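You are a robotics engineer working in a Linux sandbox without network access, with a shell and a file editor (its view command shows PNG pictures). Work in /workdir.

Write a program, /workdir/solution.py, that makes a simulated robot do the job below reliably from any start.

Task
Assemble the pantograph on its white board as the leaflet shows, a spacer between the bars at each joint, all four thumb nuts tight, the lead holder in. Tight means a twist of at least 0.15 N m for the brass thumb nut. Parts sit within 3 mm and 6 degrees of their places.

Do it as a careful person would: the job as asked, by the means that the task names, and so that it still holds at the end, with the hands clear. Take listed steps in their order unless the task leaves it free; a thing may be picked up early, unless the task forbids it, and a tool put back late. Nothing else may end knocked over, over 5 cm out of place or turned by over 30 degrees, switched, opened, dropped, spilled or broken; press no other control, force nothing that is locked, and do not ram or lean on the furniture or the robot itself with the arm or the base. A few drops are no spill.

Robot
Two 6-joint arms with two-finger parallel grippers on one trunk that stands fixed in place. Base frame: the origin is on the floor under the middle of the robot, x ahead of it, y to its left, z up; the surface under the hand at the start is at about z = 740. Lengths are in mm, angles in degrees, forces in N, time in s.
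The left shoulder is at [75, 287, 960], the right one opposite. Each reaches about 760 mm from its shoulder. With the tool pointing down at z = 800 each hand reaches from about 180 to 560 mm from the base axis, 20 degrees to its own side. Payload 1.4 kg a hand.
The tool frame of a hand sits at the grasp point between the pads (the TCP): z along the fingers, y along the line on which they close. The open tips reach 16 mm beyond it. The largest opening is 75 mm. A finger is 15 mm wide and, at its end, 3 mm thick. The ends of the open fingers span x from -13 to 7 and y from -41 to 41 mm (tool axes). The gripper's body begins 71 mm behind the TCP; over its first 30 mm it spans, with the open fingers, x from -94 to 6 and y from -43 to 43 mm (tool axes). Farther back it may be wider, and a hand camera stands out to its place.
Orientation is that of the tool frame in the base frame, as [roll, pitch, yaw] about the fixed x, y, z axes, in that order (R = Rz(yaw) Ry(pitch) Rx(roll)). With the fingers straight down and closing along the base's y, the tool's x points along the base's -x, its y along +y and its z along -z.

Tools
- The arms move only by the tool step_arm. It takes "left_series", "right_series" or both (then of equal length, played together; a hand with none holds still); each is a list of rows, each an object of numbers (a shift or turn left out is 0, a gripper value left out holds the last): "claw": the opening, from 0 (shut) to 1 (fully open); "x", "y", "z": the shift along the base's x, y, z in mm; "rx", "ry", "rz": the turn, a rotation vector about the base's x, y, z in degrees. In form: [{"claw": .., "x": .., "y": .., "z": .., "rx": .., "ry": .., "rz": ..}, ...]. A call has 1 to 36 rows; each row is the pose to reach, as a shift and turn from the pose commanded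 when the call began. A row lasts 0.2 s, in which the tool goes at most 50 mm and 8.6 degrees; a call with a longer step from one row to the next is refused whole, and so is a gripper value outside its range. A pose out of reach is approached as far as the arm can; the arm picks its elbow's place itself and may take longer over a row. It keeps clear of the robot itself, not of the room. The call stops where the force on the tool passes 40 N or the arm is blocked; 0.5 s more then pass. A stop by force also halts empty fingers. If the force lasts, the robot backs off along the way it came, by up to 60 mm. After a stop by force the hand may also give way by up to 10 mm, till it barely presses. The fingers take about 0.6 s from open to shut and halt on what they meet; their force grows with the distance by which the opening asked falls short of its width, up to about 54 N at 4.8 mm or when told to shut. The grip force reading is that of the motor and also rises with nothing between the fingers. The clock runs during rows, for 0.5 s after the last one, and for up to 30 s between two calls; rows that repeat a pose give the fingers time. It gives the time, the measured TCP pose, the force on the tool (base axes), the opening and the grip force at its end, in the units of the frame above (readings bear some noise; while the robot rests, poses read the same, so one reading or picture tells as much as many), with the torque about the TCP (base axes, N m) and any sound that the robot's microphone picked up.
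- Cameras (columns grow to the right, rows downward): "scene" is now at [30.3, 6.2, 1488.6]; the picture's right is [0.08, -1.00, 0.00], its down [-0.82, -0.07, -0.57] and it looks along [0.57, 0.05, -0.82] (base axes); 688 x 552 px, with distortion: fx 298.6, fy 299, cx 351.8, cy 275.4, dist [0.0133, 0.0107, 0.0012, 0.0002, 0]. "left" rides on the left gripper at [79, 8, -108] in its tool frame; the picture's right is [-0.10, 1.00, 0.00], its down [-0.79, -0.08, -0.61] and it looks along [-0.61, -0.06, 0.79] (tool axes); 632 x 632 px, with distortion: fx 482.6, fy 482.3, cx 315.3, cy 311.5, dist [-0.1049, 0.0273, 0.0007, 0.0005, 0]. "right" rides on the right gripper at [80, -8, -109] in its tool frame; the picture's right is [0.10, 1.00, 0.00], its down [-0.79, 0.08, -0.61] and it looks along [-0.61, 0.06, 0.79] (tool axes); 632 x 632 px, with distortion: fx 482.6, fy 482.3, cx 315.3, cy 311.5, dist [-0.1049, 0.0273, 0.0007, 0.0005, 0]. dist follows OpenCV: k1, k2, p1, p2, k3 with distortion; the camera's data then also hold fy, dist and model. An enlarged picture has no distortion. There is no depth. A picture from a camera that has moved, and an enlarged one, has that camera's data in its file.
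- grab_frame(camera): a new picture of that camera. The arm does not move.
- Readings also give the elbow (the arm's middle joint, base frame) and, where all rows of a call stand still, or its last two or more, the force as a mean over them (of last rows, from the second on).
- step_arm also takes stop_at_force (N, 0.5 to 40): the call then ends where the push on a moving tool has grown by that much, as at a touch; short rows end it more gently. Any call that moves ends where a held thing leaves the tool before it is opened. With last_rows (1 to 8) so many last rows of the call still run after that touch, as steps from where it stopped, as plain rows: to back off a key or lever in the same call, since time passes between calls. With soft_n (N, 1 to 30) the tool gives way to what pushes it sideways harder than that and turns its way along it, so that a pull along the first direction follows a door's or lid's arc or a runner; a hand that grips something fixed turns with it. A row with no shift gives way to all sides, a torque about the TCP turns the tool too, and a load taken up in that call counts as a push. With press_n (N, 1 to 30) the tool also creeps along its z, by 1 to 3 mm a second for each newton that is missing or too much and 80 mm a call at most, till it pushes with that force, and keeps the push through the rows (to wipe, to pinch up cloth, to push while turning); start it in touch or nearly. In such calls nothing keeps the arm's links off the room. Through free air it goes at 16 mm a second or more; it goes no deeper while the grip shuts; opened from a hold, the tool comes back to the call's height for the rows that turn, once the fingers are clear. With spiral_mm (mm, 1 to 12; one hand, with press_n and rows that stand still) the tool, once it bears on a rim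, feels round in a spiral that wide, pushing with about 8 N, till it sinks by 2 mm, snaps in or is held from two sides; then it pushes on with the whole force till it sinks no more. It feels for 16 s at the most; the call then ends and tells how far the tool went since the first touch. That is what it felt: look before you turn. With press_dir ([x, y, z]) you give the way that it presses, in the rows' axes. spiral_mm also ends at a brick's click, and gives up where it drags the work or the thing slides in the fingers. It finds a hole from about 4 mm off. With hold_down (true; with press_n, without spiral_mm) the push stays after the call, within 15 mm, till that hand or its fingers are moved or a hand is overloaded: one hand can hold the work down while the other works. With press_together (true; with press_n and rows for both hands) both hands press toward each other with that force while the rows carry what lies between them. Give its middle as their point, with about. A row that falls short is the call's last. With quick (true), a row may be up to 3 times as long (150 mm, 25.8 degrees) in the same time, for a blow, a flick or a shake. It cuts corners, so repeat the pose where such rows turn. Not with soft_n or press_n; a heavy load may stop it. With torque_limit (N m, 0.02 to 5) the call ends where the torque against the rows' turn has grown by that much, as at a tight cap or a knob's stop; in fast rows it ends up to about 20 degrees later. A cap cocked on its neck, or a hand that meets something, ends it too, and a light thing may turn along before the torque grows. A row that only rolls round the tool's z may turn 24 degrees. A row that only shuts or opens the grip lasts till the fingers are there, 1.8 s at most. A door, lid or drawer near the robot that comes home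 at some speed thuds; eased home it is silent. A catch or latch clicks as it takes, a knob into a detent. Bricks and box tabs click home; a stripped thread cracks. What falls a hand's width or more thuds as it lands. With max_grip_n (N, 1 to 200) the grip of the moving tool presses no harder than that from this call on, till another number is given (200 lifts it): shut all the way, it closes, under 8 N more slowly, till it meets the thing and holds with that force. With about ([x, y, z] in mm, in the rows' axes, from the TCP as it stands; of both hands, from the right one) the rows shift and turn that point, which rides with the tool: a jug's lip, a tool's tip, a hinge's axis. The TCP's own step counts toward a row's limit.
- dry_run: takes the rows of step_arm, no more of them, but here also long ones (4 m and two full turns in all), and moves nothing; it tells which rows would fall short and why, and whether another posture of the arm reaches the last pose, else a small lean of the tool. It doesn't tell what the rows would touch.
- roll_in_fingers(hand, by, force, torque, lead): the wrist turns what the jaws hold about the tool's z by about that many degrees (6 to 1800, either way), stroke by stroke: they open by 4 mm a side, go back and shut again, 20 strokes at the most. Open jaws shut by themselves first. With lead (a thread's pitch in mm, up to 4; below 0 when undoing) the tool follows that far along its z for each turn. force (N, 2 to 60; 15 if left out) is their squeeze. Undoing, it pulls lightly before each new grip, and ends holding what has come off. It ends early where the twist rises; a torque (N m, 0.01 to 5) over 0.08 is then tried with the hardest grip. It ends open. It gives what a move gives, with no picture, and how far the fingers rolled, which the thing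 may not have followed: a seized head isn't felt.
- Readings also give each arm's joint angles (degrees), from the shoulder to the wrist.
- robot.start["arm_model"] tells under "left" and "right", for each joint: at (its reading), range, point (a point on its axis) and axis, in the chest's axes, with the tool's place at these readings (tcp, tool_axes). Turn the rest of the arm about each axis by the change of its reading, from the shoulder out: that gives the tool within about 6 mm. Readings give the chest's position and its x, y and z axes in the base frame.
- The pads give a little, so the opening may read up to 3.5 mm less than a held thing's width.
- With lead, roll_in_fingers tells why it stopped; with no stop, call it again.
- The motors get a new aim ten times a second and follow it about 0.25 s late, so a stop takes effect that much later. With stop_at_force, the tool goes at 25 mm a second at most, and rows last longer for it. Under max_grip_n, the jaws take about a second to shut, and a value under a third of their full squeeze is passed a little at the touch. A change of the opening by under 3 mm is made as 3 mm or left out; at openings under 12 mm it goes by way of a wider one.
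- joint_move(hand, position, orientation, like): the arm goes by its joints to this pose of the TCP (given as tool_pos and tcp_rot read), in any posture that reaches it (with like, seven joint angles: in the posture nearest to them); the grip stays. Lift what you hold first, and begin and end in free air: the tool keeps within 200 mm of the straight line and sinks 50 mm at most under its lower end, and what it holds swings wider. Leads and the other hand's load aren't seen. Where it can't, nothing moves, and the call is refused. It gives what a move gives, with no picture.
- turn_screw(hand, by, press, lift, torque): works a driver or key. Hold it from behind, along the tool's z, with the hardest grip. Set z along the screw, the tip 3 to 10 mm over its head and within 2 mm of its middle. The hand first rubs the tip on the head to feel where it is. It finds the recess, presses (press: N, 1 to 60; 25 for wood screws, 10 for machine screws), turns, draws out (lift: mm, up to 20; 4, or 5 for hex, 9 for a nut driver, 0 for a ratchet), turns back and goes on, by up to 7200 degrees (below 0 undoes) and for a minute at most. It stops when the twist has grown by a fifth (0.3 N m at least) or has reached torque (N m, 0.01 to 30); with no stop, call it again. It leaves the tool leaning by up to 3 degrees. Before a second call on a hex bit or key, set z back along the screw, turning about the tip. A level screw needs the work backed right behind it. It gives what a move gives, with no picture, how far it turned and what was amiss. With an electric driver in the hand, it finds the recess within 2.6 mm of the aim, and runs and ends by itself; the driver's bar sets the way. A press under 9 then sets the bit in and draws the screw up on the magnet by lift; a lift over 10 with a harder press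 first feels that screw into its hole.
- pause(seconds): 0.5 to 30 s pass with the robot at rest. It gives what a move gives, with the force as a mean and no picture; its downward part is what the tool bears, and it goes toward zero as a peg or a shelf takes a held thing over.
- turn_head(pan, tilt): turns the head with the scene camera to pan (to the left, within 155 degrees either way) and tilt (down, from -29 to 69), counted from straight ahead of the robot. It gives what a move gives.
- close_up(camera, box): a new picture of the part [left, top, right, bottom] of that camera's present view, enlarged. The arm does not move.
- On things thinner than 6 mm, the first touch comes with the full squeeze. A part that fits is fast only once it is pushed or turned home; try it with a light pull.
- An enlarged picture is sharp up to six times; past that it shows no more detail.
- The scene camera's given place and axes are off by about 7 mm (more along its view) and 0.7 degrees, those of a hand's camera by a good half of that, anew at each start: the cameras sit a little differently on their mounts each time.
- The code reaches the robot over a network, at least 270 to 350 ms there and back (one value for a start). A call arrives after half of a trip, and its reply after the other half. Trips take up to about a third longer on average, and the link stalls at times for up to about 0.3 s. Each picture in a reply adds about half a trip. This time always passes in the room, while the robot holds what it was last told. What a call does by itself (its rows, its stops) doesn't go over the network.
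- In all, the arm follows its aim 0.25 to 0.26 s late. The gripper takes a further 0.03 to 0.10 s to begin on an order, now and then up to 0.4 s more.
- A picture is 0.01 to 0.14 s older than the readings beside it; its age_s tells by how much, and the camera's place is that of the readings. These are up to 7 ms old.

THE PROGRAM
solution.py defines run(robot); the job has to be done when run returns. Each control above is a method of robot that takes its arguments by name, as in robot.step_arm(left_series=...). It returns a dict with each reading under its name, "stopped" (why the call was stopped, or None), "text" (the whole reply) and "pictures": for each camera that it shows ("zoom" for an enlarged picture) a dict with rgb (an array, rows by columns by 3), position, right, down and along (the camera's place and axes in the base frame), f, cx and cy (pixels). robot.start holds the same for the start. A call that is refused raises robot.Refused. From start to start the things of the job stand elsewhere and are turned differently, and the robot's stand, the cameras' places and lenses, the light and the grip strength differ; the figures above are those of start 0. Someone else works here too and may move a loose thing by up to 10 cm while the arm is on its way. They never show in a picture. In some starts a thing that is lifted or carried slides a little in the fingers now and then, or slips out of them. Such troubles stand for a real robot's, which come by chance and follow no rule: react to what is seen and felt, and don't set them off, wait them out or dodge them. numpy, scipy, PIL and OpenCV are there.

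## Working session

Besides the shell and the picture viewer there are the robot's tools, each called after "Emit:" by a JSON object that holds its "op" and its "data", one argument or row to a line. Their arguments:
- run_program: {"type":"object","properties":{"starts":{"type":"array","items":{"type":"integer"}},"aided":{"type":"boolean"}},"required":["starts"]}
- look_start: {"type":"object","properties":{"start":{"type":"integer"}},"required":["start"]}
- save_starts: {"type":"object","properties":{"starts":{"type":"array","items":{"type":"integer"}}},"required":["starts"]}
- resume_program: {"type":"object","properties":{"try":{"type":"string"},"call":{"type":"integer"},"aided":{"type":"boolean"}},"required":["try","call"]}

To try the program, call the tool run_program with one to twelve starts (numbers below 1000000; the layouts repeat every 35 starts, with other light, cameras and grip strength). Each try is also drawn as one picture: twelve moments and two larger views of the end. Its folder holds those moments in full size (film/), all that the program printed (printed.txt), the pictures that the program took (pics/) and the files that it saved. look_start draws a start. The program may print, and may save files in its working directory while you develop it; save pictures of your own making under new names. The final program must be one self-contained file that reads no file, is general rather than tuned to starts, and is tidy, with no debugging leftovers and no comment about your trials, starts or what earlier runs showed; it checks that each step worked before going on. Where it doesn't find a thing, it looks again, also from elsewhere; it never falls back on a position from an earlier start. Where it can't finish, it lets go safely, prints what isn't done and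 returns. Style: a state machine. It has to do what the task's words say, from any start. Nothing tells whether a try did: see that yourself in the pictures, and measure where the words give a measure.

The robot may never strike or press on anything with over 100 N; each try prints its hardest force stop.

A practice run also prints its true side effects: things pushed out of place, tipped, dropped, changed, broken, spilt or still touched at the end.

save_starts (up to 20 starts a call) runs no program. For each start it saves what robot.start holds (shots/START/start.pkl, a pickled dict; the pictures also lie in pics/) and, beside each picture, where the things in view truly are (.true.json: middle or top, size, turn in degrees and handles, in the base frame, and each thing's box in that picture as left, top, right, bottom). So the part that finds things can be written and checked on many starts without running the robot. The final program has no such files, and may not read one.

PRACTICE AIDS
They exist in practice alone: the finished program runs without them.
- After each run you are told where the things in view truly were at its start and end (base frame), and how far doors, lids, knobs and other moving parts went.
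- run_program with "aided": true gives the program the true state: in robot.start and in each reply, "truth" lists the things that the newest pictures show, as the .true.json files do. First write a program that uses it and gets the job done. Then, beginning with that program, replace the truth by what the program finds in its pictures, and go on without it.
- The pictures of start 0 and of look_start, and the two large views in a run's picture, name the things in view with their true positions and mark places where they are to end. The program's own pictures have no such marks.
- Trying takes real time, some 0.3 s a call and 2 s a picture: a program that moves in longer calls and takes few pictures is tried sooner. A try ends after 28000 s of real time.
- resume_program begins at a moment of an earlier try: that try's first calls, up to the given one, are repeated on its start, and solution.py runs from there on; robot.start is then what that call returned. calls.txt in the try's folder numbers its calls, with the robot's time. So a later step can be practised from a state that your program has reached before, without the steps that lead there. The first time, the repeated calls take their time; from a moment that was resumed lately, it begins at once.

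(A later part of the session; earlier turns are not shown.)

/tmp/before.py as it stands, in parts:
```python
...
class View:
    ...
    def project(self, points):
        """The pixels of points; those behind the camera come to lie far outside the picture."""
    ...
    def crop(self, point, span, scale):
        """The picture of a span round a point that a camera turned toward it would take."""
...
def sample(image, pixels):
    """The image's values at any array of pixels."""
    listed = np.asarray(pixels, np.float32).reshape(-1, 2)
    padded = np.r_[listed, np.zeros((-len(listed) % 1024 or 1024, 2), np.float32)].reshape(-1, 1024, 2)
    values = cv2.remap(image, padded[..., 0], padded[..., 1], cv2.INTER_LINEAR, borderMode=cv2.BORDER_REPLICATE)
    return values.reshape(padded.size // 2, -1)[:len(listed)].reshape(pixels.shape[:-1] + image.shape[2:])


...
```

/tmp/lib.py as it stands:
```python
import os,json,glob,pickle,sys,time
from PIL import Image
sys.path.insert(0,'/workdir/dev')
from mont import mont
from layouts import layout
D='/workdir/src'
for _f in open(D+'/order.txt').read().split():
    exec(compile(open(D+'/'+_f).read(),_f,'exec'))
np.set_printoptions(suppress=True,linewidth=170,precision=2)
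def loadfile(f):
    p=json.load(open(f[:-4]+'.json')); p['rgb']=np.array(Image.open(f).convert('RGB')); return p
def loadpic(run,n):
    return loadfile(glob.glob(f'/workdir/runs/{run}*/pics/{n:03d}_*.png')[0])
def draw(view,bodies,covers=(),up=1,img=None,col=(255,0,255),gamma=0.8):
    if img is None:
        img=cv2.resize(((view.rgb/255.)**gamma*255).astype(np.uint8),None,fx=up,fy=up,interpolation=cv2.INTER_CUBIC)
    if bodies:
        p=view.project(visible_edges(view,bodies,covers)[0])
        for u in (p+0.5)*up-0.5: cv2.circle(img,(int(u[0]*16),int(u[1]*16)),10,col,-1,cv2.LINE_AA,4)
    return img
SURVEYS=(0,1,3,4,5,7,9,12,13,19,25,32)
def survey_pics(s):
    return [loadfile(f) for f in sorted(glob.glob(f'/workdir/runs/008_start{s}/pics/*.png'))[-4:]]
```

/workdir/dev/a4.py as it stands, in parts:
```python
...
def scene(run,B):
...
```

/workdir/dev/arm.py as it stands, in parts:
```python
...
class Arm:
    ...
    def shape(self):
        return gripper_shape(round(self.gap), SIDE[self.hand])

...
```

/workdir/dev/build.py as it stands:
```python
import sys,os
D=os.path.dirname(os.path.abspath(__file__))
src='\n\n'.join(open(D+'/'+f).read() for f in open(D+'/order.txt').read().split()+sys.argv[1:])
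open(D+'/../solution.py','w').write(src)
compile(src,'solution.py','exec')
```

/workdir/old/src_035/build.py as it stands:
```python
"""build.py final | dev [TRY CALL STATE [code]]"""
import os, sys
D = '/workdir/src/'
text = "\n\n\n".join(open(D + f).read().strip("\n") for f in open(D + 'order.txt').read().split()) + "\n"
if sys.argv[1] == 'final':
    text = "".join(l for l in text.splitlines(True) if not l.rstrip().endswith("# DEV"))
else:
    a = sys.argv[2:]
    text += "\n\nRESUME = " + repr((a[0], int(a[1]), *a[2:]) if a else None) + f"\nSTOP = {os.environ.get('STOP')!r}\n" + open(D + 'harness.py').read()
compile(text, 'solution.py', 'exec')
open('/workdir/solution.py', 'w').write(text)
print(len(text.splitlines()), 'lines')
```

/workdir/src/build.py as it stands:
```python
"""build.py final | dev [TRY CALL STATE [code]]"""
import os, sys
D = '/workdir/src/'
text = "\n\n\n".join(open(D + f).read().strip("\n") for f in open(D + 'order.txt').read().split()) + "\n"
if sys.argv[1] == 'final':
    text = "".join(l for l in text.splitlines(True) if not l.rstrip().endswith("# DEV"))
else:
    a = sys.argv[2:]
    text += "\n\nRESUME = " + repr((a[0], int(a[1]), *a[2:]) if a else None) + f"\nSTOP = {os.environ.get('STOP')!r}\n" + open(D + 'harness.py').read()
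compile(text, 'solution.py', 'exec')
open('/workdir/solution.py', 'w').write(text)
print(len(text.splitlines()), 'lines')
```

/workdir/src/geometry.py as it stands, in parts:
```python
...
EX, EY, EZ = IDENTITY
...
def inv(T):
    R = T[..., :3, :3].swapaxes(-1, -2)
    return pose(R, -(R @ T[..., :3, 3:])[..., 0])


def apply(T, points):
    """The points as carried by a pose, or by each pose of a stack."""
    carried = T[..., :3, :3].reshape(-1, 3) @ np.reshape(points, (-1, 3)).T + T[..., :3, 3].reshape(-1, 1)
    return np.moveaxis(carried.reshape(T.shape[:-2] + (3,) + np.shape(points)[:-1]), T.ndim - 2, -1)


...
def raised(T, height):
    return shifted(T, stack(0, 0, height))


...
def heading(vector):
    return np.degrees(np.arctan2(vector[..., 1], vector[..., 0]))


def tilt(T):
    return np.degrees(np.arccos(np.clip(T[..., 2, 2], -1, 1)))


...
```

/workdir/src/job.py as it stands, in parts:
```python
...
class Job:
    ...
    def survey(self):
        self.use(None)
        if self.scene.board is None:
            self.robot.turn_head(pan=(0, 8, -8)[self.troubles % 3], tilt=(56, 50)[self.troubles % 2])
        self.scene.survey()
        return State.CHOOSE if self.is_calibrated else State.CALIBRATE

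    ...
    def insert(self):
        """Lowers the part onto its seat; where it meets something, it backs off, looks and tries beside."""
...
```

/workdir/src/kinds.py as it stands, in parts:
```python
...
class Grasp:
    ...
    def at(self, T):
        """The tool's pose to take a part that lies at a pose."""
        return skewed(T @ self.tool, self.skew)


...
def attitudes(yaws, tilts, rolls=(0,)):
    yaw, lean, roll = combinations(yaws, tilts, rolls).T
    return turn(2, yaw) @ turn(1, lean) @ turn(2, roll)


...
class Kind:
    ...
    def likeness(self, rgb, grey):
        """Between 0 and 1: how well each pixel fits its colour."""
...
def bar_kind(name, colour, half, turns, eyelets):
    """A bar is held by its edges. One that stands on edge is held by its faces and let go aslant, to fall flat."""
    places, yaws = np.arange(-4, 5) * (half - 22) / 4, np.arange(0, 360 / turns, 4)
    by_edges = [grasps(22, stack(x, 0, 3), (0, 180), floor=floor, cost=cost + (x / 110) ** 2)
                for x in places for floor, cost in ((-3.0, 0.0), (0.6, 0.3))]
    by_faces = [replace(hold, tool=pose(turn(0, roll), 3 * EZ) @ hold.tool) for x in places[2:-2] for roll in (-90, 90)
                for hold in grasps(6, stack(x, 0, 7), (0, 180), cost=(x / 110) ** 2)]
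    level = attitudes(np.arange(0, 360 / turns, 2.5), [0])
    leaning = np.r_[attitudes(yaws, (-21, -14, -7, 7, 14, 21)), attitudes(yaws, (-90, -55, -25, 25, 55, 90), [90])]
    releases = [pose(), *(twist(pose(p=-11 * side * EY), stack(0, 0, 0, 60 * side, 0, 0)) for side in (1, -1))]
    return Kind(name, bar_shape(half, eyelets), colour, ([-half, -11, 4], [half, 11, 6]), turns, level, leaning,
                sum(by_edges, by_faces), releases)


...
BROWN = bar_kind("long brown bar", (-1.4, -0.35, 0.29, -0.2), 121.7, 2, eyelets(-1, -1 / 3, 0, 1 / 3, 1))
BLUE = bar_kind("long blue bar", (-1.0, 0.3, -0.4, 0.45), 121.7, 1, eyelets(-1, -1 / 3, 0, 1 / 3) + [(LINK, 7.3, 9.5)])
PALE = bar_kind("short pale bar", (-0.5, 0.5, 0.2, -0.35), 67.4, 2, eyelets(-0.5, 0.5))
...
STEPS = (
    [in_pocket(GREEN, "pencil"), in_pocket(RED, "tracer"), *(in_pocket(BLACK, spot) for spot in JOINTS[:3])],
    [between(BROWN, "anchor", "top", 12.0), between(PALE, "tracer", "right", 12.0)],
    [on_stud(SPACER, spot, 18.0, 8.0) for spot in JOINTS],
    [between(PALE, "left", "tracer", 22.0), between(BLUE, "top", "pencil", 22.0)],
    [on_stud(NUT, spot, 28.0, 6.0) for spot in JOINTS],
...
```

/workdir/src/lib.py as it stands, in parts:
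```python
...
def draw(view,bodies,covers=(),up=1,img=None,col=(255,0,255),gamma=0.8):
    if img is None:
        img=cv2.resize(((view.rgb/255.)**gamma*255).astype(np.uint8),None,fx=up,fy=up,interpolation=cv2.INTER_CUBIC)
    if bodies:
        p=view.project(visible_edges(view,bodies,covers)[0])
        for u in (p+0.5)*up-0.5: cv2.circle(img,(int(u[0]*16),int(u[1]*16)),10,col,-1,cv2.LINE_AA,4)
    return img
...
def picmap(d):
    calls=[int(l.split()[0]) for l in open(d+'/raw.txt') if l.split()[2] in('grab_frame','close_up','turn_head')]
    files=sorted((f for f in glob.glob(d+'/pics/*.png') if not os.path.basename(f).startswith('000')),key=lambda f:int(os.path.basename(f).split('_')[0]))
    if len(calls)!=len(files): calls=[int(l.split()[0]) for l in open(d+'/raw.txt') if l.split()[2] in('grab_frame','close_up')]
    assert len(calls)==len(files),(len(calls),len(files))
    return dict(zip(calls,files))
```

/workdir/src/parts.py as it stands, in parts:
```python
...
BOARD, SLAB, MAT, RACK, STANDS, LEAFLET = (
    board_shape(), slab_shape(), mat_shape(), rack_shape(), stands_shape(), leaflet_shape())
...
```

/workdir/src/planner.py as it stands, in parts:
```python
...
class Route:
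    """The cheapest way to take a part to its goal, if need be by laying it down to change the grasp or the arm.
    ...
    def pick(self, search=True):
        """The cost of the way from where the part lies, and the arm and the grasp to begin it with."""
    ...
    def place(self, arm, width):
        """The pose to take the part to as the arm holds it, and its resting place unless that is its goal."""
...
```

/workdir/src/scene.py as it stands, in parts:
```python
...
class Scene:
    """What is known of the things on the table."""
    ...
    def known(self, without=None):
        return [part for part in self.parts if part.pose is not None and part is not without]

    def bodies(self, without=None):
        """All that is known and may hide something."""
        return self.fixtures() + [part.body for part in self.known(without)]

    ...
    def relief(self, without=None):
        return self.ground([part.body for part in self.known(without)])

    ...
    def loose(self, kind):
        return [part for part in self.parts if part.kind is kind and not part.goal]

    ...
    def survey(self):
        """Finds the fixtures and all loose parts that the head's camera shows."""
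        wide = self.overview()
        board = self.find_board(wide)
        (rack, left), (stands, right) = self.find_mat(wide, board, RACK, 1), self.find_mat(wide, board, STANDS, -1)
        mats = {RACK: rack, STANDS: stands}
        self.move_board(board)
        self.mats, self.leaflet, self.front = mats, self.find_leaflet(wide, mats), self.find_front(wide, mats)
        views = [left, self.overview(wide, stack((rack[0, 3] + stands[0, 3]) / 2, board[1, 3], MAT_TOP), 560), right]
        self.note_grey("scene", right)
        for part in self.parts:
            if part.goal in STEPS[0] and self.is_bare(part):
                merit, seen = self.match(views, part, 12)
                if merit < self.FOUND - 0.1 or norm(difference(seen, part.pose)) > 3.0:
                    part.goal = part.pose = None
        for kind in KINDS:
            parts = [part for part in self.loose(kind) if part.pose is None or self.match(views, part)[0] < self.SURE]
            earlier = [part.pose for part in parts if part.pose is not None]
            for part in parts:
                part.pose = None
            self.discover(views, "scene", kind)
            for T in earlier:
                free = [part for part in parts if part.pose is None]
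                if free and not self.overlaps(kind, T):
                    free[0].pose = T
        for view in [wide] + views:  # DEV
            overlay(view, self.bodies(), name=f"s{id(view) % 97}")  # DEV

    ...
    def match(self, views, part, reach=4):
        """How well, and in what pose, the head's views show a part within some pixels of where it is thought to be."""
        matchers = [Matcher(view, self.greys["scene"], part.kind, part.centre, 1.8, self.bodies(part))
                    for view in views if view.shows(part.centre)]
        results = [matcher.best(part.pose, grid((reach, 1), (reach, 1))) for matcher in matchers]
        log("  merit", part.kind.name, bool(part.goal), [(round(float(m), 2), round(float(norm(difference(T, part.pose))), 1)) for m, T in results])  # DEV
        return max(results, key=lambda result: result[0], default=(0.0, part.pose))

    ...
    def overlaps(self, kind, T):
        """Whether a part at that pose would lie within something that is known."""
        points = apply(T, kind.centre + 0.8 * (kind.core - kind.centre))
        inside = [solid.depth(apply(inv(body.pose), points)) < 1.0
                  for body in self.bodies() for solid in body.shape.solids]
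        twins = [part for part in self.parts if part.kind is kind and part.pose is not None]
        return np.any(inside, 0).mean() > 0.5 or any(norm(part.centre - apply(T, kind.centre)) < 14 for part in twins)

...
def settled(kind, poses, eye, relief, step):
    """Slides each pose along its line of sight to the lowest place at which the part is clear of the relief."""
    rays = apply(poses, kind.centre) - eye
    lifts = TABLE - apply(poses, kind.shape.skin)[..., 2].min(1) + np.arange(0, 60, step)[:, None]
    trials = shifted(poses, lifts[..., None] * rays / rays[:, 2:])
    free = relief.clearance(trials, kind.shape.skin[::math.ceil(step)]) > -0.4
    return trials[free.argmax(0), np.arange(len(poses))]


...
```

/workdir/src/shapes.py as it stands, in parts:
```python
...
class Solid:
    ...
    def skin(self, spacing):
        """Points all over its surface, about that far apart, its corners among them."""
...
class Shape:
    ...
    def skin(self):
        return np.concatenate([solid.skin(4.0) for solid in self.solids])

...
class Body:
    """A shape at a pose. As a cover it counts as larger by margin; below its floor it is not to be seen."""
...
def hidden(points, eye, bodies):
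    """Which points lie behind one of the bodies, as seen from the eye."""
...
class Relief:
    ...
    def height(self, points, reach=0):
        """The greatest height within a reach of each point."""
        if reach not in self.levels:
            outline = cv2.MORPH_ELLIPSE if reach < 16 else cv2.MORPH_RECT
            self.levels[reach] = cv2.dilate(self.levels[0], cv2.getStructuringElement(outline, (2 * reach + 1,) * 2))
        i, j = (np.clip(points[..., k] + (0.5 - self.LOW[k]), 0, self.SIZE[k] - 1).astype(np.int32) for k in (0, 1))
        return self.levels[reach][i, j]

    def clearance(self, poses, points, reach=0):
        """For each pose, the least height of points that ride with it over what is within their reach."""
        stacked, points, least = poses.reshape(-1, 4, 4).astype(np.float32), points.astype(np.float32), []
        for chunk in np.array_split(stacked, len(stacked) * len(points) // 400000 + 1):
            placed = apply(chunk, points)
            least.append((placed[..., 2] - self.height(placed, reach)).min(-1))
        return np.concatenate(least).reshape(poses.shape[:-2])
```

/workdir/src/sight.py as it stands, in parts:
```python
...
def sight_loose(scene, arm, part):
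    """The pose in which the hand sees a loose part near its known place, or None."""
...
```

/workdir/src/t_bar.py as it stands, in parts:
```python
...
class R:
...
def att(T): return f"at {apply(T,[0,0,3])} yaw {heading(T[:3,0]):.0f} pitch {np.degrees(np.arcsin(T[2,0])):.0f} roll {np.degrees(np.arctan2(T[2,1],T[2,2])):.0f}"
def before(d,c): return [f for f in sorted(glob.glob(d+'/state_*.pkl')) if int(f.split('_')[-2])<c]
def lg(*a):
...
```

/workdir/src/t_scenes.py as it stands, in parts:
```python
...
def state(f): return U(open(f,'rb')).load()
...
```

```bash
cd /workdir; sed -i "s/int(f.split('_')\[-2\])<c/int(f.split('state_')[1][:4])<c/" src/t_bar.py; python3 src/t_bar.py survey 036_start158 234 251 265 275 > /tmp/a.txt 2>&1 & python3 src/t_bar.py hand 036_start158 269 279 334 336; wait; cat /tmp/a.txt
```

```text
        seen long brown bar 0.75 [499.9 252.5 783.6] 87.97 -89.33 False
269 cpu 3 at [499.8 254.5 783.5] yaw -179 pitch -2 roll -88 None
        seen long brown bar 0.84 [491.2 251.1 783.9] 88.32 90.77 False
279 cpu 3 at [491.3 249.1 783.8] yaw -179 pitch 2 roll 88 None
        seen short pale bar 0.81 [485.9  47.8 799. ] 0.21 147.92 False
334 cpu 2 at [485.9  47.8 797. ] yaw 148 pitch 0 roll -0 None
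        seen short pale bar 0.84 [473.2  46.9 802. ] 0.02 147.61 False
336 cpu 1 at [473.2  46.9 800. ] yaw 148 pitch -0 roll -0 None
        seen long brown bar 0.91 [517.  257.5 769.3] 21.36 -89.48 False
        seen short pale bar 0.69 [566.  255.6 776.5] 21.54 -86.93 False
        seen short pale bar 0.65 [498.4 277.4 772.2] 92.99 90.79 False
234 cpu 12 
   long brown bar at [516.9 258.2 767.4] yaw -179 pitch -0 roll -21 
   short pale bar at [507.4 392.  764.1] yaw -180 pitch 0 roll -0 
   short pale bar at [566.  256.3 774.6] yaw -179 pitch 1 roll -22 
   long blue bar at [507.3 450.  764. ] yaw 0 pitch -0 roll 0
        seen long blue bar 0.98 [508.5 458.7 766. ] 0.11 0.59 False
        seen long brown bar 0.96 [487.1 239.6 793. ] 88.17 91.68 False
        seen short pale bar 1.0 [499.2 278.8 766.1] 0.19 169.56 False
        seen short pale bar 0.99 [508.8 400.5 766. ] 0.12 -179.52 False
251 cpu 12 
   long brown bar at [487.2 237.6 793. ] yaw -178 pitch 4 roll 88 
   short pale bar at [508.8 400.5 764. ] yaw -180 pitch 0 roll -0 
   short pale bar at [499.2 278.8 764.1] yaw 170 pitch 0 roll -0 
   long blue bar at [508.5 458.7 764. ] yaw 1 pitch -0 roll 0
        seen long brown bar 0.94 [501.  251.  770.3] 89.0 90.97 False
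265 cpu 6 
   long brown bar at [501.  249.  770.3] yaw -179 pitch 2 roll 89 
   short pale bar at [495.2 276.1 771.1] yaw 170 pitch 0 roll -0 
   short pale bar at [508.8 400.5 764. ] yaw -180 pitch 0 roll -0 
   long blue bar at [508.5 458.7 764. ] yaw 1 pitch -0 roll 0
        seen long brown bar 0.95 [501.1 251.  770.4] 89.02 90.95 False
275 cpu 5 
   long brown bar at [501.2 249.  770.3] yaw -179 pitch 2 roll 89 
   short pale bar at [495.2 276.1 771.1] yaw 170 pitch 0 roll -0 
   short pale bar at [508.8 400.5 764. ] yaw -180 pitch 0 roll -0 
   long blue bar at [508.5 458.7 764. ] yaw 1 pitch -0 roll 0
```

```bash
cd /workdir; python3 - <<'E'
p='src/shapes.py'; s=open(p).read()
s=s.replace('''        """The greatest height within a reach of each point."""
        if reach not in self.levels:
            outline = cv2.MORPH_ELLIPSE if reach < 16 else cv2.MORPH_RECT
            self.levels[reach] = cv2.dilate(self.levels[0], cv2.getStructuringElement(outline, (2 * reach + 1,) * 2))
''','''        """The greatest height within a reach of each point; for a reach below 0, the least."""
        if reach not in self.levels:
            patch = cv2.getStructuringElement(cv2.MORPH_ELLIPSE if reach < 16 else cv2.MORPH_RECT, (2 * abs(reach) + 1,) * 2)
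            self.levels[reach] = (cv2.dilate if reach > 0 else cv2.erode)(self.levels[0], patch)
''')
open(p,'w').write(s)
p='src/scene.py'; s=open(p).read()
s=s.replace("free = relief.clearance(trials, kind.shape.skin[::math.ceil(step)]) > -0.4","free = relief.clearance(trials, kind.shape.skin[::math.ceil(step)], -3 if kind.long else 0) > -0.4")
open(p,'w').write(s)
E
python3 src/t_bar.py survey 036_start158 234 251 265 275 > /tmp/a.txt 2>&1 & python3 src/t_bar.py hand 036_start158 269 279; python3 src/t_bar.py loose 036_start158 236 238 253 267;  wait; cat /tmp/a.txt
```

```text
        seen long brown bar 0.78 [509.8 254.7 760.6] 93.16 90.64 False
269 cpu 3 at [509.8 252.7 760.8] yaw -179 pitch -1 roll 93 None
        seen long brown bar 0.87 [504.4 254.  763.5] 89.96 90.76 False
279 cpu 3 at [504.4 252.  763.5] yaw -179 pitch 1 roll 90 None
236 believed at [515.4 257.1 770. ] yaw 1 pitch -0 roll -0
          search 1.0 0.5 451 [ 1.6  2.3 -0.3  0.  -0.  -0.3]
          search 0.6 0.6 461 [ 4.5  1.  -5.5  0.2 -0.3  0.1]
          search 0.75 0.74 446 [ 5.2  0.6 -5.3 -6.1 -2.9  0.3]
236 cpu 1 at [520.8 257.6 764.8] yaw 1 pitch 3 roll -6 truth [511.0, 251.0, 768.0] tilt 23 yaw 0.0
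238 believed at [520.8 257.6 764.8] yaw 1 pitch 3 roll -6
          search 1.0 0.78 341 [-0.8 -1.4  0.1  0.3  2.6 -0.6]
238 cpu 0 at [519.9 256.2 764.9] yaw 0 pitch 0 roll -6 truth [511.0, 251.0, 768.0] tilt 23 yaw 0.0
253 believed at [519.9 256.2 764.9] yaw 0 pitch 0 roll -6
          search 1.0 0.56 326 [ 6.4 -1.2  0.5 -1.7  0.1 -0.1]
          search 0.6 0.58 484 [ 4.3 -1.1  1.3  2.3  1.9 -0.6]
          search 0.75 0.61 509 [ 7.7 -0.2  4.6  0.3  5.7 -1.6]
253 cpu 1 at [526.4 255.  765.4] yaw 0 pitch 0 roll -7 truth [502.0, 241.0, 760.0] tilt 90 yaw 0.0
267 believed at [502.8 242.7 777. ] yaw 1 pitch 0 roll -0
          search 1.0 0.54 596 [-0.  -9.8  0.1 -0.  -0.  -0. ]
          search 0.6 0.56 308 [12.9 17.9  3.6  0.   0.4 -0.1]
          search 0.75 0.55 553 [11.1 -9.3  6.7 -3.  11.6 -0.4]
267 cpu 1 False truth [502.0, 245.0, 760.0] tilt 90 yaw 0.0
        seen long brown bar 0.91 [517.  257.5 769.3] 21.36 -89.48 False
        seen short pale bar 0.7 [567.2 256.2 774.8] 21.65 -87.42 False
        seen short pale bar 0.65 [498.5 277.4 772.1] 93.0 90.77 False
234 cpu 11 
   long brown bar at [516.9 258.2 767.4] yaw -179 pitch -0 roll -21 
   short pale bar at [507.4 392.  764.1] yaw -180 pitch 0 roll -0 
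   short pale bar at [567.2 256.9 773. ] yaw -179 pitch 1 roll -22 
   long blue bar at [507.3 450.  764. ] yaw 0 pitch -0 roll 0
        seen long blue bar 0.98 [508.5 458.7 766. ] 0.11 0.59 False
        seen long brown bar 0.96 [493.8 243.  782.6] 88.55 91.38 False
        seen short pale bar 0.99 [499.2 278.8 766.1] 0.19 169.56 False
        seen short pale bar 0.98 [508.8 400.5 766. ] 0.11 0.47 False
251 cpu 10 
   long brown bar at [493.9 241.  782.5] yaw -179 pitch 3 roll 89 
   short pale bar at [508.8 400.5 764. ] yaw 0 pitch -0 roll 0 
   short pale bar at [499.2 278.8 764.1] yaw 170 pitch 0 roll -0 
   long blue bar at [508.5 458.7 764. ] yaw 1 pitch -0 roll 0
        seen long brown bar 0.94 [506.  253.7 762.1] 89.3 90.63 False
265 cpu 6 
   long brown bar at [506.  251.7 762.1] yaw -179 pitch 1 roll 89 
   short pale bar at [495.2 276.1 771.1] yaw 170 pitch 0 roll -0 
   short pale bar at [508.8 400.5 764. ] yaw -180 pitch 0 roll -0 
   long blue bar at [508.5 458.7 764. ] yaw 1 pitch -0 roll 0
        seen long brown bar 0.95 [506.2 253.8 762. ] 89.33 90.6 False
275 cpu 5 
   long brown bar at [506.2 251.8 762. ] yaw -179 pitch 1 roll 89 
   short pale bar at [495.2 276.1 771.1] yaw 170 pitch 0 roll -0 
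   short pale bar at [508.8 400.5 764. ] yaw -180 pitch 0 roll -0 
   long blue bar at [508.5 458.7 764. ] yaw 1 pitch -0 roll 0
```

```bash
cd /workdir; cat > /tmp/t1.py <<'E'
import sys; sys.path.insert(0,'/workdir/src')
from t_bar import *
d=glob.glob('/workdir/runs/036_start158')[0]; pics=picmap(d); c=234
job=state([f for f in before(d,c) if 'SURVEY' in f][-1]); sc=job.scene; sc.robot=R(pics,c-6)
V=[]; lib.overlay=lambda v,*a,**k: V.append(v)
om=Scene.match
def m(s,views,part,reach=4):
    r=om(s,views,part,reach); print('match',part.kind.name,round(r[0],2)); return r
Scene.match=m
sc.survey()
v=V[1]
for p in sc.parts:
    if p.kind.long:
        px=sample(v.rgb,v.project(apply(p.pose,p.kind.core)))
        print(p.kind.name,att(p.pose),[ (k.name,round(float(k.likeness(px,sc.greys['scene']).mean()),2)) for k in (BROWN,PALE,BLUE)])
cr=v.crop(np.array([510,290,765.]),330,2.4)
img=np.hstack([draw(cr,[]),draw(cr,[p.body for p in sc.parts if p.kind.long])]); cv2.imwrite('/tmp/m.png',img[...,::-1])
E
python3 /tmp/t1.py
```

```text
match green pencil socket 0.76
match red tracer pivot 0.84
match black pivot 0.81
match black pivot 0.84
match black pivot 0.77
match long blue bar 0.97
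        seen long brown bar 0.91 [517.  257.5 769.3] 21.36 -89.48 False
match short pale bar 0.99
match short pale bar 0.61
        seen short pale bar 0.7 [567.2 256.2 774.8] 21.65 -87.42 False
        seen short pale bar 0.65 [498.5 277.4 772.1] 93.0 90.77 False
match lead holder 0.73
match thumb nut 0.9
match thumb nut 0.9
match thumb nut 0.91
match thumb nut 0.91
match spacer 0.8
match spacer 0.81
match spacer 0.83
match spacer 0.86
long brown bar at [516.9 258.2 767.4] yaw -179 pitch -0 roll -21 [('long brown bar', 0.86), ('short pale bar', 0.3), ('long blue bar', 0.0)]
short pale bar at [507.4 392.  764.1] yaw -180 pitch 0 roll -0 [('long brown bar', 0.0), ('short pale bar', 0.96), ('long blue bar', 0.0)]
short pale bar at [567.2 256.9 773. ] yaw -179 pitch 1 roll -22 [('long brown bar', 0.89), ('short pale bar', 0.35), ('long blue bar', 0.0)]
long blue bar at [507.3 450.  764. ] yaw 0 pitch -0 roll 0 [('long brown bar', 0.03), ('short pale bar', 0.0), ('long blue bar', 0.87)]
```

View /tmp/m.png

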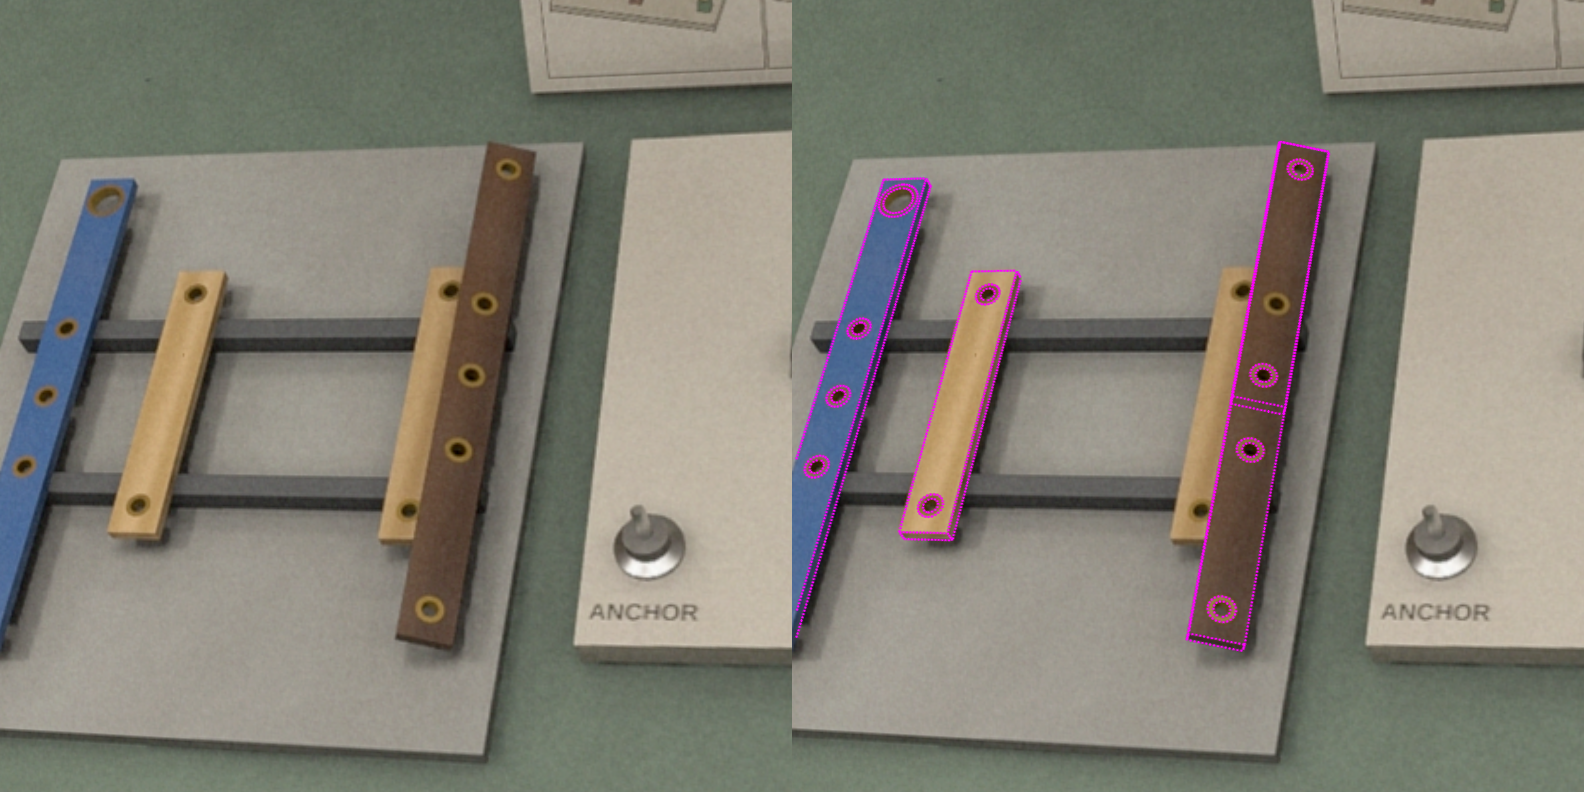

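```bash
cd /workdir; cat > /tmp/t2.py <<'E'
import sys; sys.path.insert(0,'/workdir/src')
from t_bar import *
d=glob.glob('/workdir/runs/036_start158')[0]; pics=picmap(d); c=251
job=state([f for f in before(d,c) if 'SURVEY' in f][-1]); sc=job.scene; sc.robot=R(pics,c-6)
print([att(p.pose) for p in sc.parts if p.kind.long and p.pose is not None], sc.mats[RACK][:3,3])
V=[]; lib.overlay=lambda v,*a,**k: V.append(v)
os_=lib.settled
def st(kind,poses,eye,relief,step):
    r=os_(kind,poses,eye,relief,step)
    if len(poses)==1 and kind is BROWN: print('   settle',att(poses[0]),'->',apply(r[0],[0,0,3]))
    return r
lib.settled=st
sc.survey(); print(sc.mats[RACK][:3,3],heading(sc.mats[RACK][:3,0]))
v=V[1]
cr=v.crop(np.array([510,290,765.]),330,2.4)
img=np.hstack([draw(cr,[]),draw(cr,sc.bodies())]); cv2.imwrite('/tmp/m.png',img[...,::-1])
E
python3 /tmp/t2.py
```

```text
['at [519.9 256.2 764.9] yaw 0 pitch 0 roll -6', 'at [507.4 392.  764.1] yaw -180 pitch 0 roll -0', 'at [565.3 255.5 776. ] yaw 0 pitch -0 roll -0', 'at [507.3 450.  764. ] yaw 0 pitch -0 roll 0'] [507.4 362.  749. ]
        seen long blue bar 0.98 [508.5 458.7 766. ] 0.11 0.59 False
   settle at [517.1 254.6 750. ] yaw 0 pitch 0 roll 0 -> [496.1 243.8 782. ]
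   settle at [485.1 245.6 782. ] yaw 0 pitch 0 roll 0 -> [485.1 245.6 782. ]
   settle at [485.9 245.9 782. ] yaw -0 pitch 0 roll 0 -> [485.8 245.9 782.1]
   settle at [485.1 243.2 782. ] yaw 2 pitch 0 roll 0 -> [485.1 243.2 782. ]
   settle at [484.8 243.3 782. ] yaw 2 pitch 0 roll 0 -> [484.8 243.3 782. ]
   settle at [491.9 241.9 782. ] yaw 178 pitch 0 roll 0 -> [491.9 241.9 782. ]
   settle at [491.3 242.1 782. ] yaw 178 pitch -0 roll 0 -> [491.3 242.1 782. ]
   settle at [507.2 243.2 782. ] yaw 175 pitch 0 roll 0 -> [507.2 243.2 782. ]
   settle at [508.4 243.4 782. ] yaw 176 pitch 0 roll -0 -> [508.4 243.4 782. ]
   settle at [488.1 237.9 790. ] yaw -178 pitch -0 roll 90 -> [492.3 240.1 783.5]
   settle at [493.3 240.7 783.4] yaw -179 pitch 3 roll 89 -> [493.8 241.  782.5]
   settle at [487.5 239.2 789.7] yaw -178 pitch -0 roll 55 -> [487.8 239.3 789.2]
   settle at [488.3 239.  789.3] yaw 180 pitch -1 roll 56 -> [490.5 240.1 786. ]
   settle at [500.7 243.2 781. ] yaw 178 pitch -0 roll 90 -> [501.1 243.4 780.5]
   settle at [501.3 243.5 780.5] yaw 177 pitch -1 roll 91 -> [501.3 243.5 780.5]
   settle at [490.6 238.7 786.4] yaw -178 pitch -0 roll 25 -> [490.6 238.7 786.4]
   settle at [490.6 237.9 786.4] yaw -179 pitch -1 roll 27 -> [490.7 238.  786.2]
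        seen long brown bar 0.96 [493.8 243.  782.6] 88.55 91.38 False
        seen short pale bar 0.99 [499.2 278.8 766.1] 0.19 169.56 False
        seen short pale bar 0.98 [508.8 400.5 766. ] 0.11 0.47 False
[509.1 371.2 749. ] 0.44763795437756265
```

View /tmp/m.png

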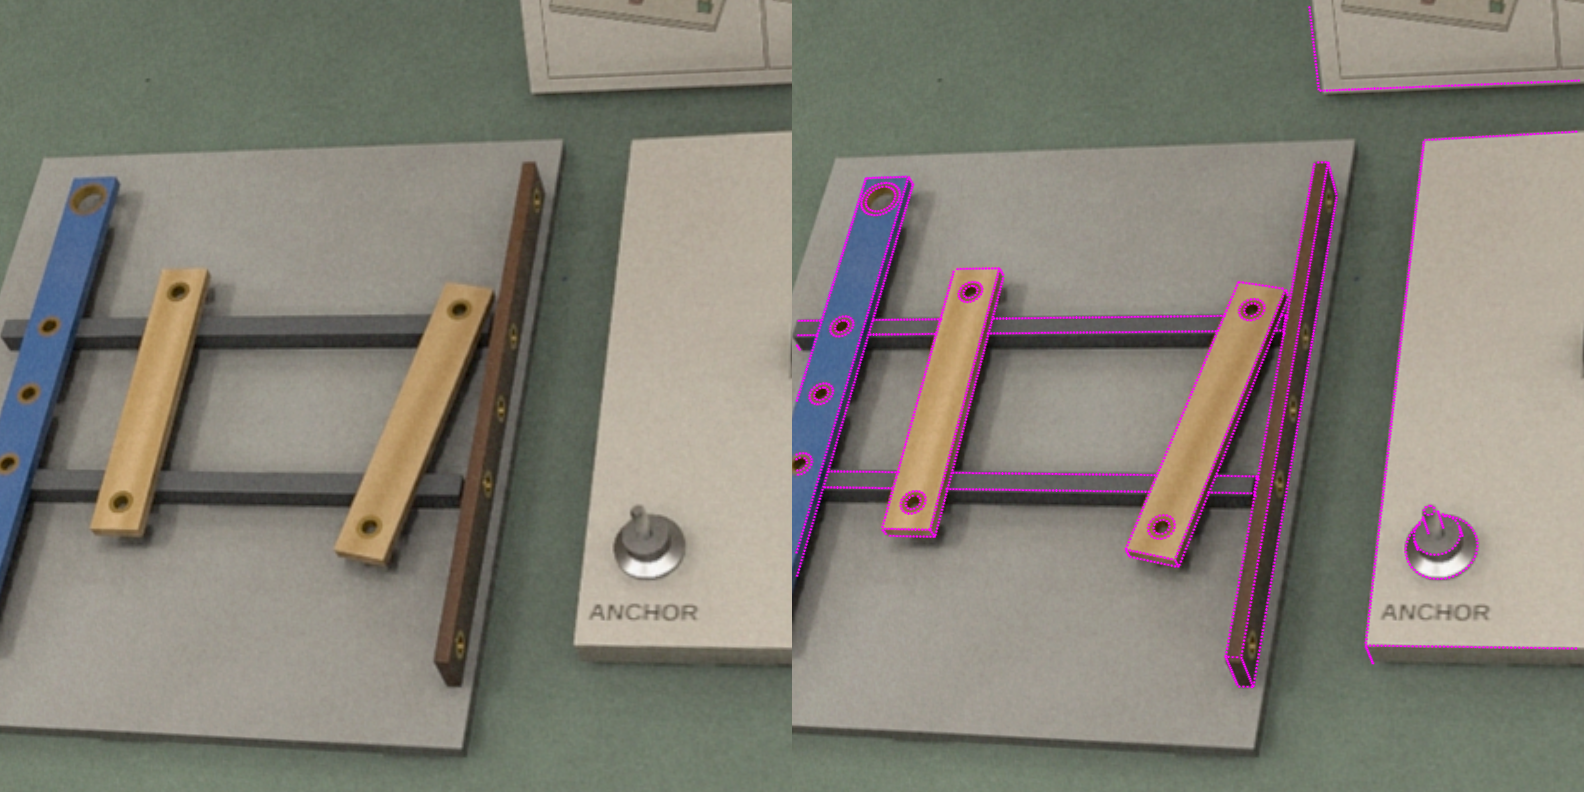

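```bash
cd /workdir; python3 - <<'E'
p='src/scene.py'; s=open(p).read()
s=s.replace('''        """Whether a part at that pose would lie within something that is known."""
        points = apply(T, kind.centre + 0.8 * (kind.core - kind.centre))
''','''        """Whether a part at that pose would lie within something that is known, or be a mere piece of a known bar."""
        bars = [part.body for part in self.known() if part.kind.long and kind.long]
        if hidden(apply(raised(T, -20), kind.shape.skin), T[:3, 3] + 1000 * EZ, bars).mean() > 0.65:
            return True
        points = apply(T, kind.centre + 0.8 * (kind.core - kind.centre))
''')
s=s.replace('''            parts = [part for part in self.loose(kind) if part.pose is None or self.match(views, part)[0] < self.SURE]
''','''            least = self.FOUND if kind.long else self.SURE
            parts = [part for part in self.loose(kind) if part.pose is None or self.match(views, part)[0] < least]
''')
open(p,'w').write(s)
E
cat > /tmp/t3.py <<'E'
import sys; sys.path.insert(0,'/workdir/src')
from t_bar import *
d=glob.glob('/workdir/runs/036_start158')[0]; pics=picmap(d)
job=state([f for f in before(d,234) if 'SURVEY' in f][-1]); sc=job.scene
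brown=[p for p in sc.parts if p.kind is BROWN][0]; arm=job.arms[0]
import copy
for c,looks in ((234,(236,238)),(251,(253,)),(265,(267,)),(275,(277,))):
    sc.robot=R(pics,c-6); sc.survey()
    print(c,*[f"\n   {p.kind.name} {p.pose is not None and att(p.pose)}" for p in sc.parts if p.kind.long and not p.goal])
    for k in looks:
        arm.robot=R(pics,k-1); arm.gap=34; T=sight_loose(sc,arm,brown); print(k,T is not None and att(T))
        if T is not None: brown.pose=T; print('   hover',sc.relief(brown).clearance(T,BROWN.shape.skin))
    t=time.process_time()
    for daring in (False,True):
        r=Route(sc,job.arms,brown,STEPS[1][0],daring); cost,a,g=r.pick(); tool=g.at(brown.pose)
        print('   route',daring,round(cost,1),a.hand,g.width,'lean',round(180-tilt(tool)),'roll',round(tool[2,1],2),'tool in part',g.tool[:3,3],f'cpu {time.process_time()-t:.0f}')
        if np.isfinite(cost):
            a.load=Body(BROWN.shape,inv(g.tool)); rel,rest=r.place(a,g.width); print('    ->',att(rel),rest is not None and att(rest)); a.load=None; break
E
python3 /tmp/t3.py
```

```text
        seen long brown bar 0.91 [517.  257.5 769.3] 21.36 -89.48 False
234 
   long brown bar at [516.9 258.2 767.4] yaw -179 pitch -0 roll -21 
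   short pale bar at [507.4 392.  764.1] yaw -180 pitch 0 roll -0 
   short pale bar at [507.9 274.2 764.1] yaw 0 pitch -0 roll 0 
   long blue bar at [507.3 450.  764. ] yaw 0 pitch -0 roll 0
          search 1.0 0.97 551 [-0.1  0.2  0.1 -1.3 -0.1 -0. ]
236 at [517.  258.1 767.6] yaw -179 pitch 0 roll -23
   hover -0.43078613
          search 1.0 0.97 715 [ 0.5  1.7  0.5  0.3  0.1 -0.1]
238 at [516.6 256.4 768.1] yaw -180 pitch -0 roll -22
   hover 0.09814453
   route False 2.5 left 22 lean 24 roll 0.38 tool in part [26.3 -0.  17.3] cpu 0
    -> at [537.  118.3 771. ] yaw 148 pitch 0 roll 0 False
        seen long blue bar 0.98 [508.5 458.7 766. ] 0.11 0.59 False
        seen long brown bar 0.96 [504.5 248.9 764.7] 89.18 90.7 False
        seen short pale bar 0.99 [499.2 278.8 766.1] 0.19 169.56 False
        seen short pale bar 0.98 [508.8 400.5 766. ] 0.11 0.47 False
251 
   long brown bar at [504.6 246.9 764.7] yaw -179 pitch 1 roll 89 
   short pale bar at [508.8 400.5 764. ] yaw 0 pitch -0 roll 0 
   short pale bar at [499.2 278.8 764.1] yaw 170 pitch 0 roll -0 
   long blue bar at [508.5 458.7 764. ] yaw 1 pitch -0 roll 0
          search 1.0 0.87 703 [ 0.3 -1.7 -0.3  1.6  0.6 -0.4]
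253 at [504.2 248.6 764.4] yaw -180 pitch 0 roll 91
   hover 3.749878
   route False 8.2 left 6 lean 20 roll -0.01 tool in part [28.2 17.5  3. ] cpu 3
    -> at [360.9   9.5 751. ] yaw 85 pitch 0 roll 60 at [352.9  10.2 743. ] yaw 85 pitch 0 roll 0
265 
   long brown bar at [504.2 248.6 764.4] yaw -180 pitch 0 roll 91 
   short pale bar at [508.8 400.5 764. ] yaw 0 pitch -0 roll 0 
   short pale bar at [499.2 278.8 764.1] yaw 170 pitch 0 roll -0 
   long blue bar at [508.5 458.7 764. ] yaw 1 pitch -0 roll 0
          search 1.0 0.99 313 [-2.  -3.9 -0.3 -0.8  1.   0.1]
267 at [506.2 252.5 764.1] yaw -180 pitch -1 roll 90
   hover -12.029846
   route False 8.3 left 6 lean 21 roll 0.0 tool in part [28.2 17.5  3. ] cpu 2
    -> at [362.8   9.7 751. ] yaw 85 pitch 0 roll 60 at [354.7  10.4 743. ] yaw 85 pitch 0 roll 0
275 
   long brown bar at [506.2 252.5 764.1] yaw -180 pitch -1 roll 90 
   short pale bar at [508.8 400.5 764. ] yaw 0 pitch -0 roll 0 
   short pale bar at [499.2 278.8 764.1] yaw 170 pitch 0 roll -0 
   long blue bar at [508.5 458.7 764. ] yaw 1 pitch -0 roll 0
          search 1.0 0.99 321 [ 1.3 -0.3 -0.6 -1.2 -1.5 -0. ]
277 at [504.9 252.8 763.5] yaw -180 pitch 1 roll 89
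   hover -7.981201
   route False 8.2 left 6 lean 19 roll 0.02 tool in part [28.2 17.5  3. ] cpu 2
    -> at [362.8   9.7 751. ] yaw 85 pitch 0 roll 60 at [354.7  10.4 743. ] yaw 85 pitch 0 roll 0
```

```bash
cd /workdir; python3 - <<'E'
p='src/kinds.py'; s=open(p).read()
s=s.replace("    leaning = np.r_[attitudes(yaws, (-21, -14, -7, 7, 14, 21)), attitudes(yaws, (-90, -55, -25, 25, 55, 90), [90])]\n",
"    leaning = np.concatenate([attitudes(yaws, side * np.array(tilts), [roll]) for side in (1, -1)\n                              for tilts, roll in (((7, 14, 22, 33), 0), ((25, 55, 90), 90))])\n")
open(p,'w').write(s)
p='src/shapes.py'; s=open(p).read()
s=s.replace('''            patch = cv2.getStructuringElement(cv2.MORPH_ELLIPSE if reach < 16 else cv2.MORPH_RECT, (2 * abs(reach) + 1,) * 2)
''','''            outline = cv2.MORPH_ELLIPSE if reach < 16 else cv2.MORPH_RECT
            patch = cv2.getStructuringElement(outline, (2 * abs(reach) + 1,) * 2)
''')
open(p,'w').write(s)
E
STOP=CHECK python3 src/build.py dev 036_start158 245 RECOVER
```

```text
2214 lines
```

Emit:
{"op": "resume_program", "data": {
  "try": "036_start158",
  "call": 245,
  "aided": true
}}

```text
start 158: the program ran to its end; ended at 617 s after 64 calls; force stops 0; side effects: none; picture: runs/037_start158/film.png
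truly, at the start (base frame, mm): pantograph board middle [526.0, 50.0, 763.0], turned -88.0 degrees; long brown bar middle [503.0, 325.0, 764.0], turned 0.0 degrees; short pale bar middle [503.0, 385.0, 764.0], turned 0.0 degrees; long blue bar middle [503.0, 443.0, 764.0], turned 0.0 degrees; short pale bar middle [503.0, 267.0, 764.0], turned 0.0 degrees; black pivot middle [553.0, -175.0, 772.0], turned -82.0 degrees; white spacer middle [478.0, -175.0, 759.0], turned -90.0 degrees; black pivot middle [606.0, -366.0, 772.0], turned 84.0 degrees; white spacer middle [478.0, -230.0, 759.0], turned -90.0 degrees; black pivot middle [682.0, -164.0, 750.0], turned 114.0 degrees; white spacer middle [478.0, -285.0, 759.0], turned -90.0 degrees; red tracer pivot middle [534.0, -219.0, 772.0], turned 7.0 degrees; white spacer middle [478.0, -340.0, 759.0], turned -90.0 degrees; green pencil socket middle [514.0, -387.0, 769.0], turned -107.0 degrees; orange lead holder middle [620.0, -285.0, 803.0], turned -90.0 degrees; brass thumb nut middle [398.0, -175.0, 755.0], turned -90.0 degrees
truly, at the end (base frame, mm): pantograph board middle [526.0, 50.0, 763.0], turned -88.0 degrees; long brown bar middle [531.0, 111.0, 771.0], turned -32.0 degrees; short pale bar middle [494.0, 272.0, 764.0], turned -11.0 degrees; black pivot middle [531.0, 111.0, 773.0], turned -89.0 degrees; white spacer middle [478.0, -175.0, 759.0], turned -90.0 degrees; white spacer middle [478.0, -230.0, 759.0], turned -90.0 degrees; black pivot middle [535.0, -11.0, 773.0], turned 92.0 degrees; white spacer middle [478.0, -285.0, 759.0], turned -90.0 degrees; red tracer pivot middle [443.0, 48.0, 773.0], turned 1.0 degrees; white spacer middle [478.0, -340.0, 759.0], turned -90.0 degrees; green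 pencil socket middle [447.0, -75.0, 770.0], turned -88.0 degrees; orange lead holder middle [620.0, -285.0, 803.0], turned -90.0 degrees; brass thumb nut middle [398.0, -175.0, 755.0], turned -90.0 degrees; brass thumb nut middle [398.0, -230.0, 755.0], turned -90.0 degrees; brass thumb nut middle [389.0, -290.0, 755.0], turned -47.0 degrees; brass thumb nut middle [398.0, -340.0, 755.0], turned -90.0 degrees
fetch: the long brown bar is not where it was
```

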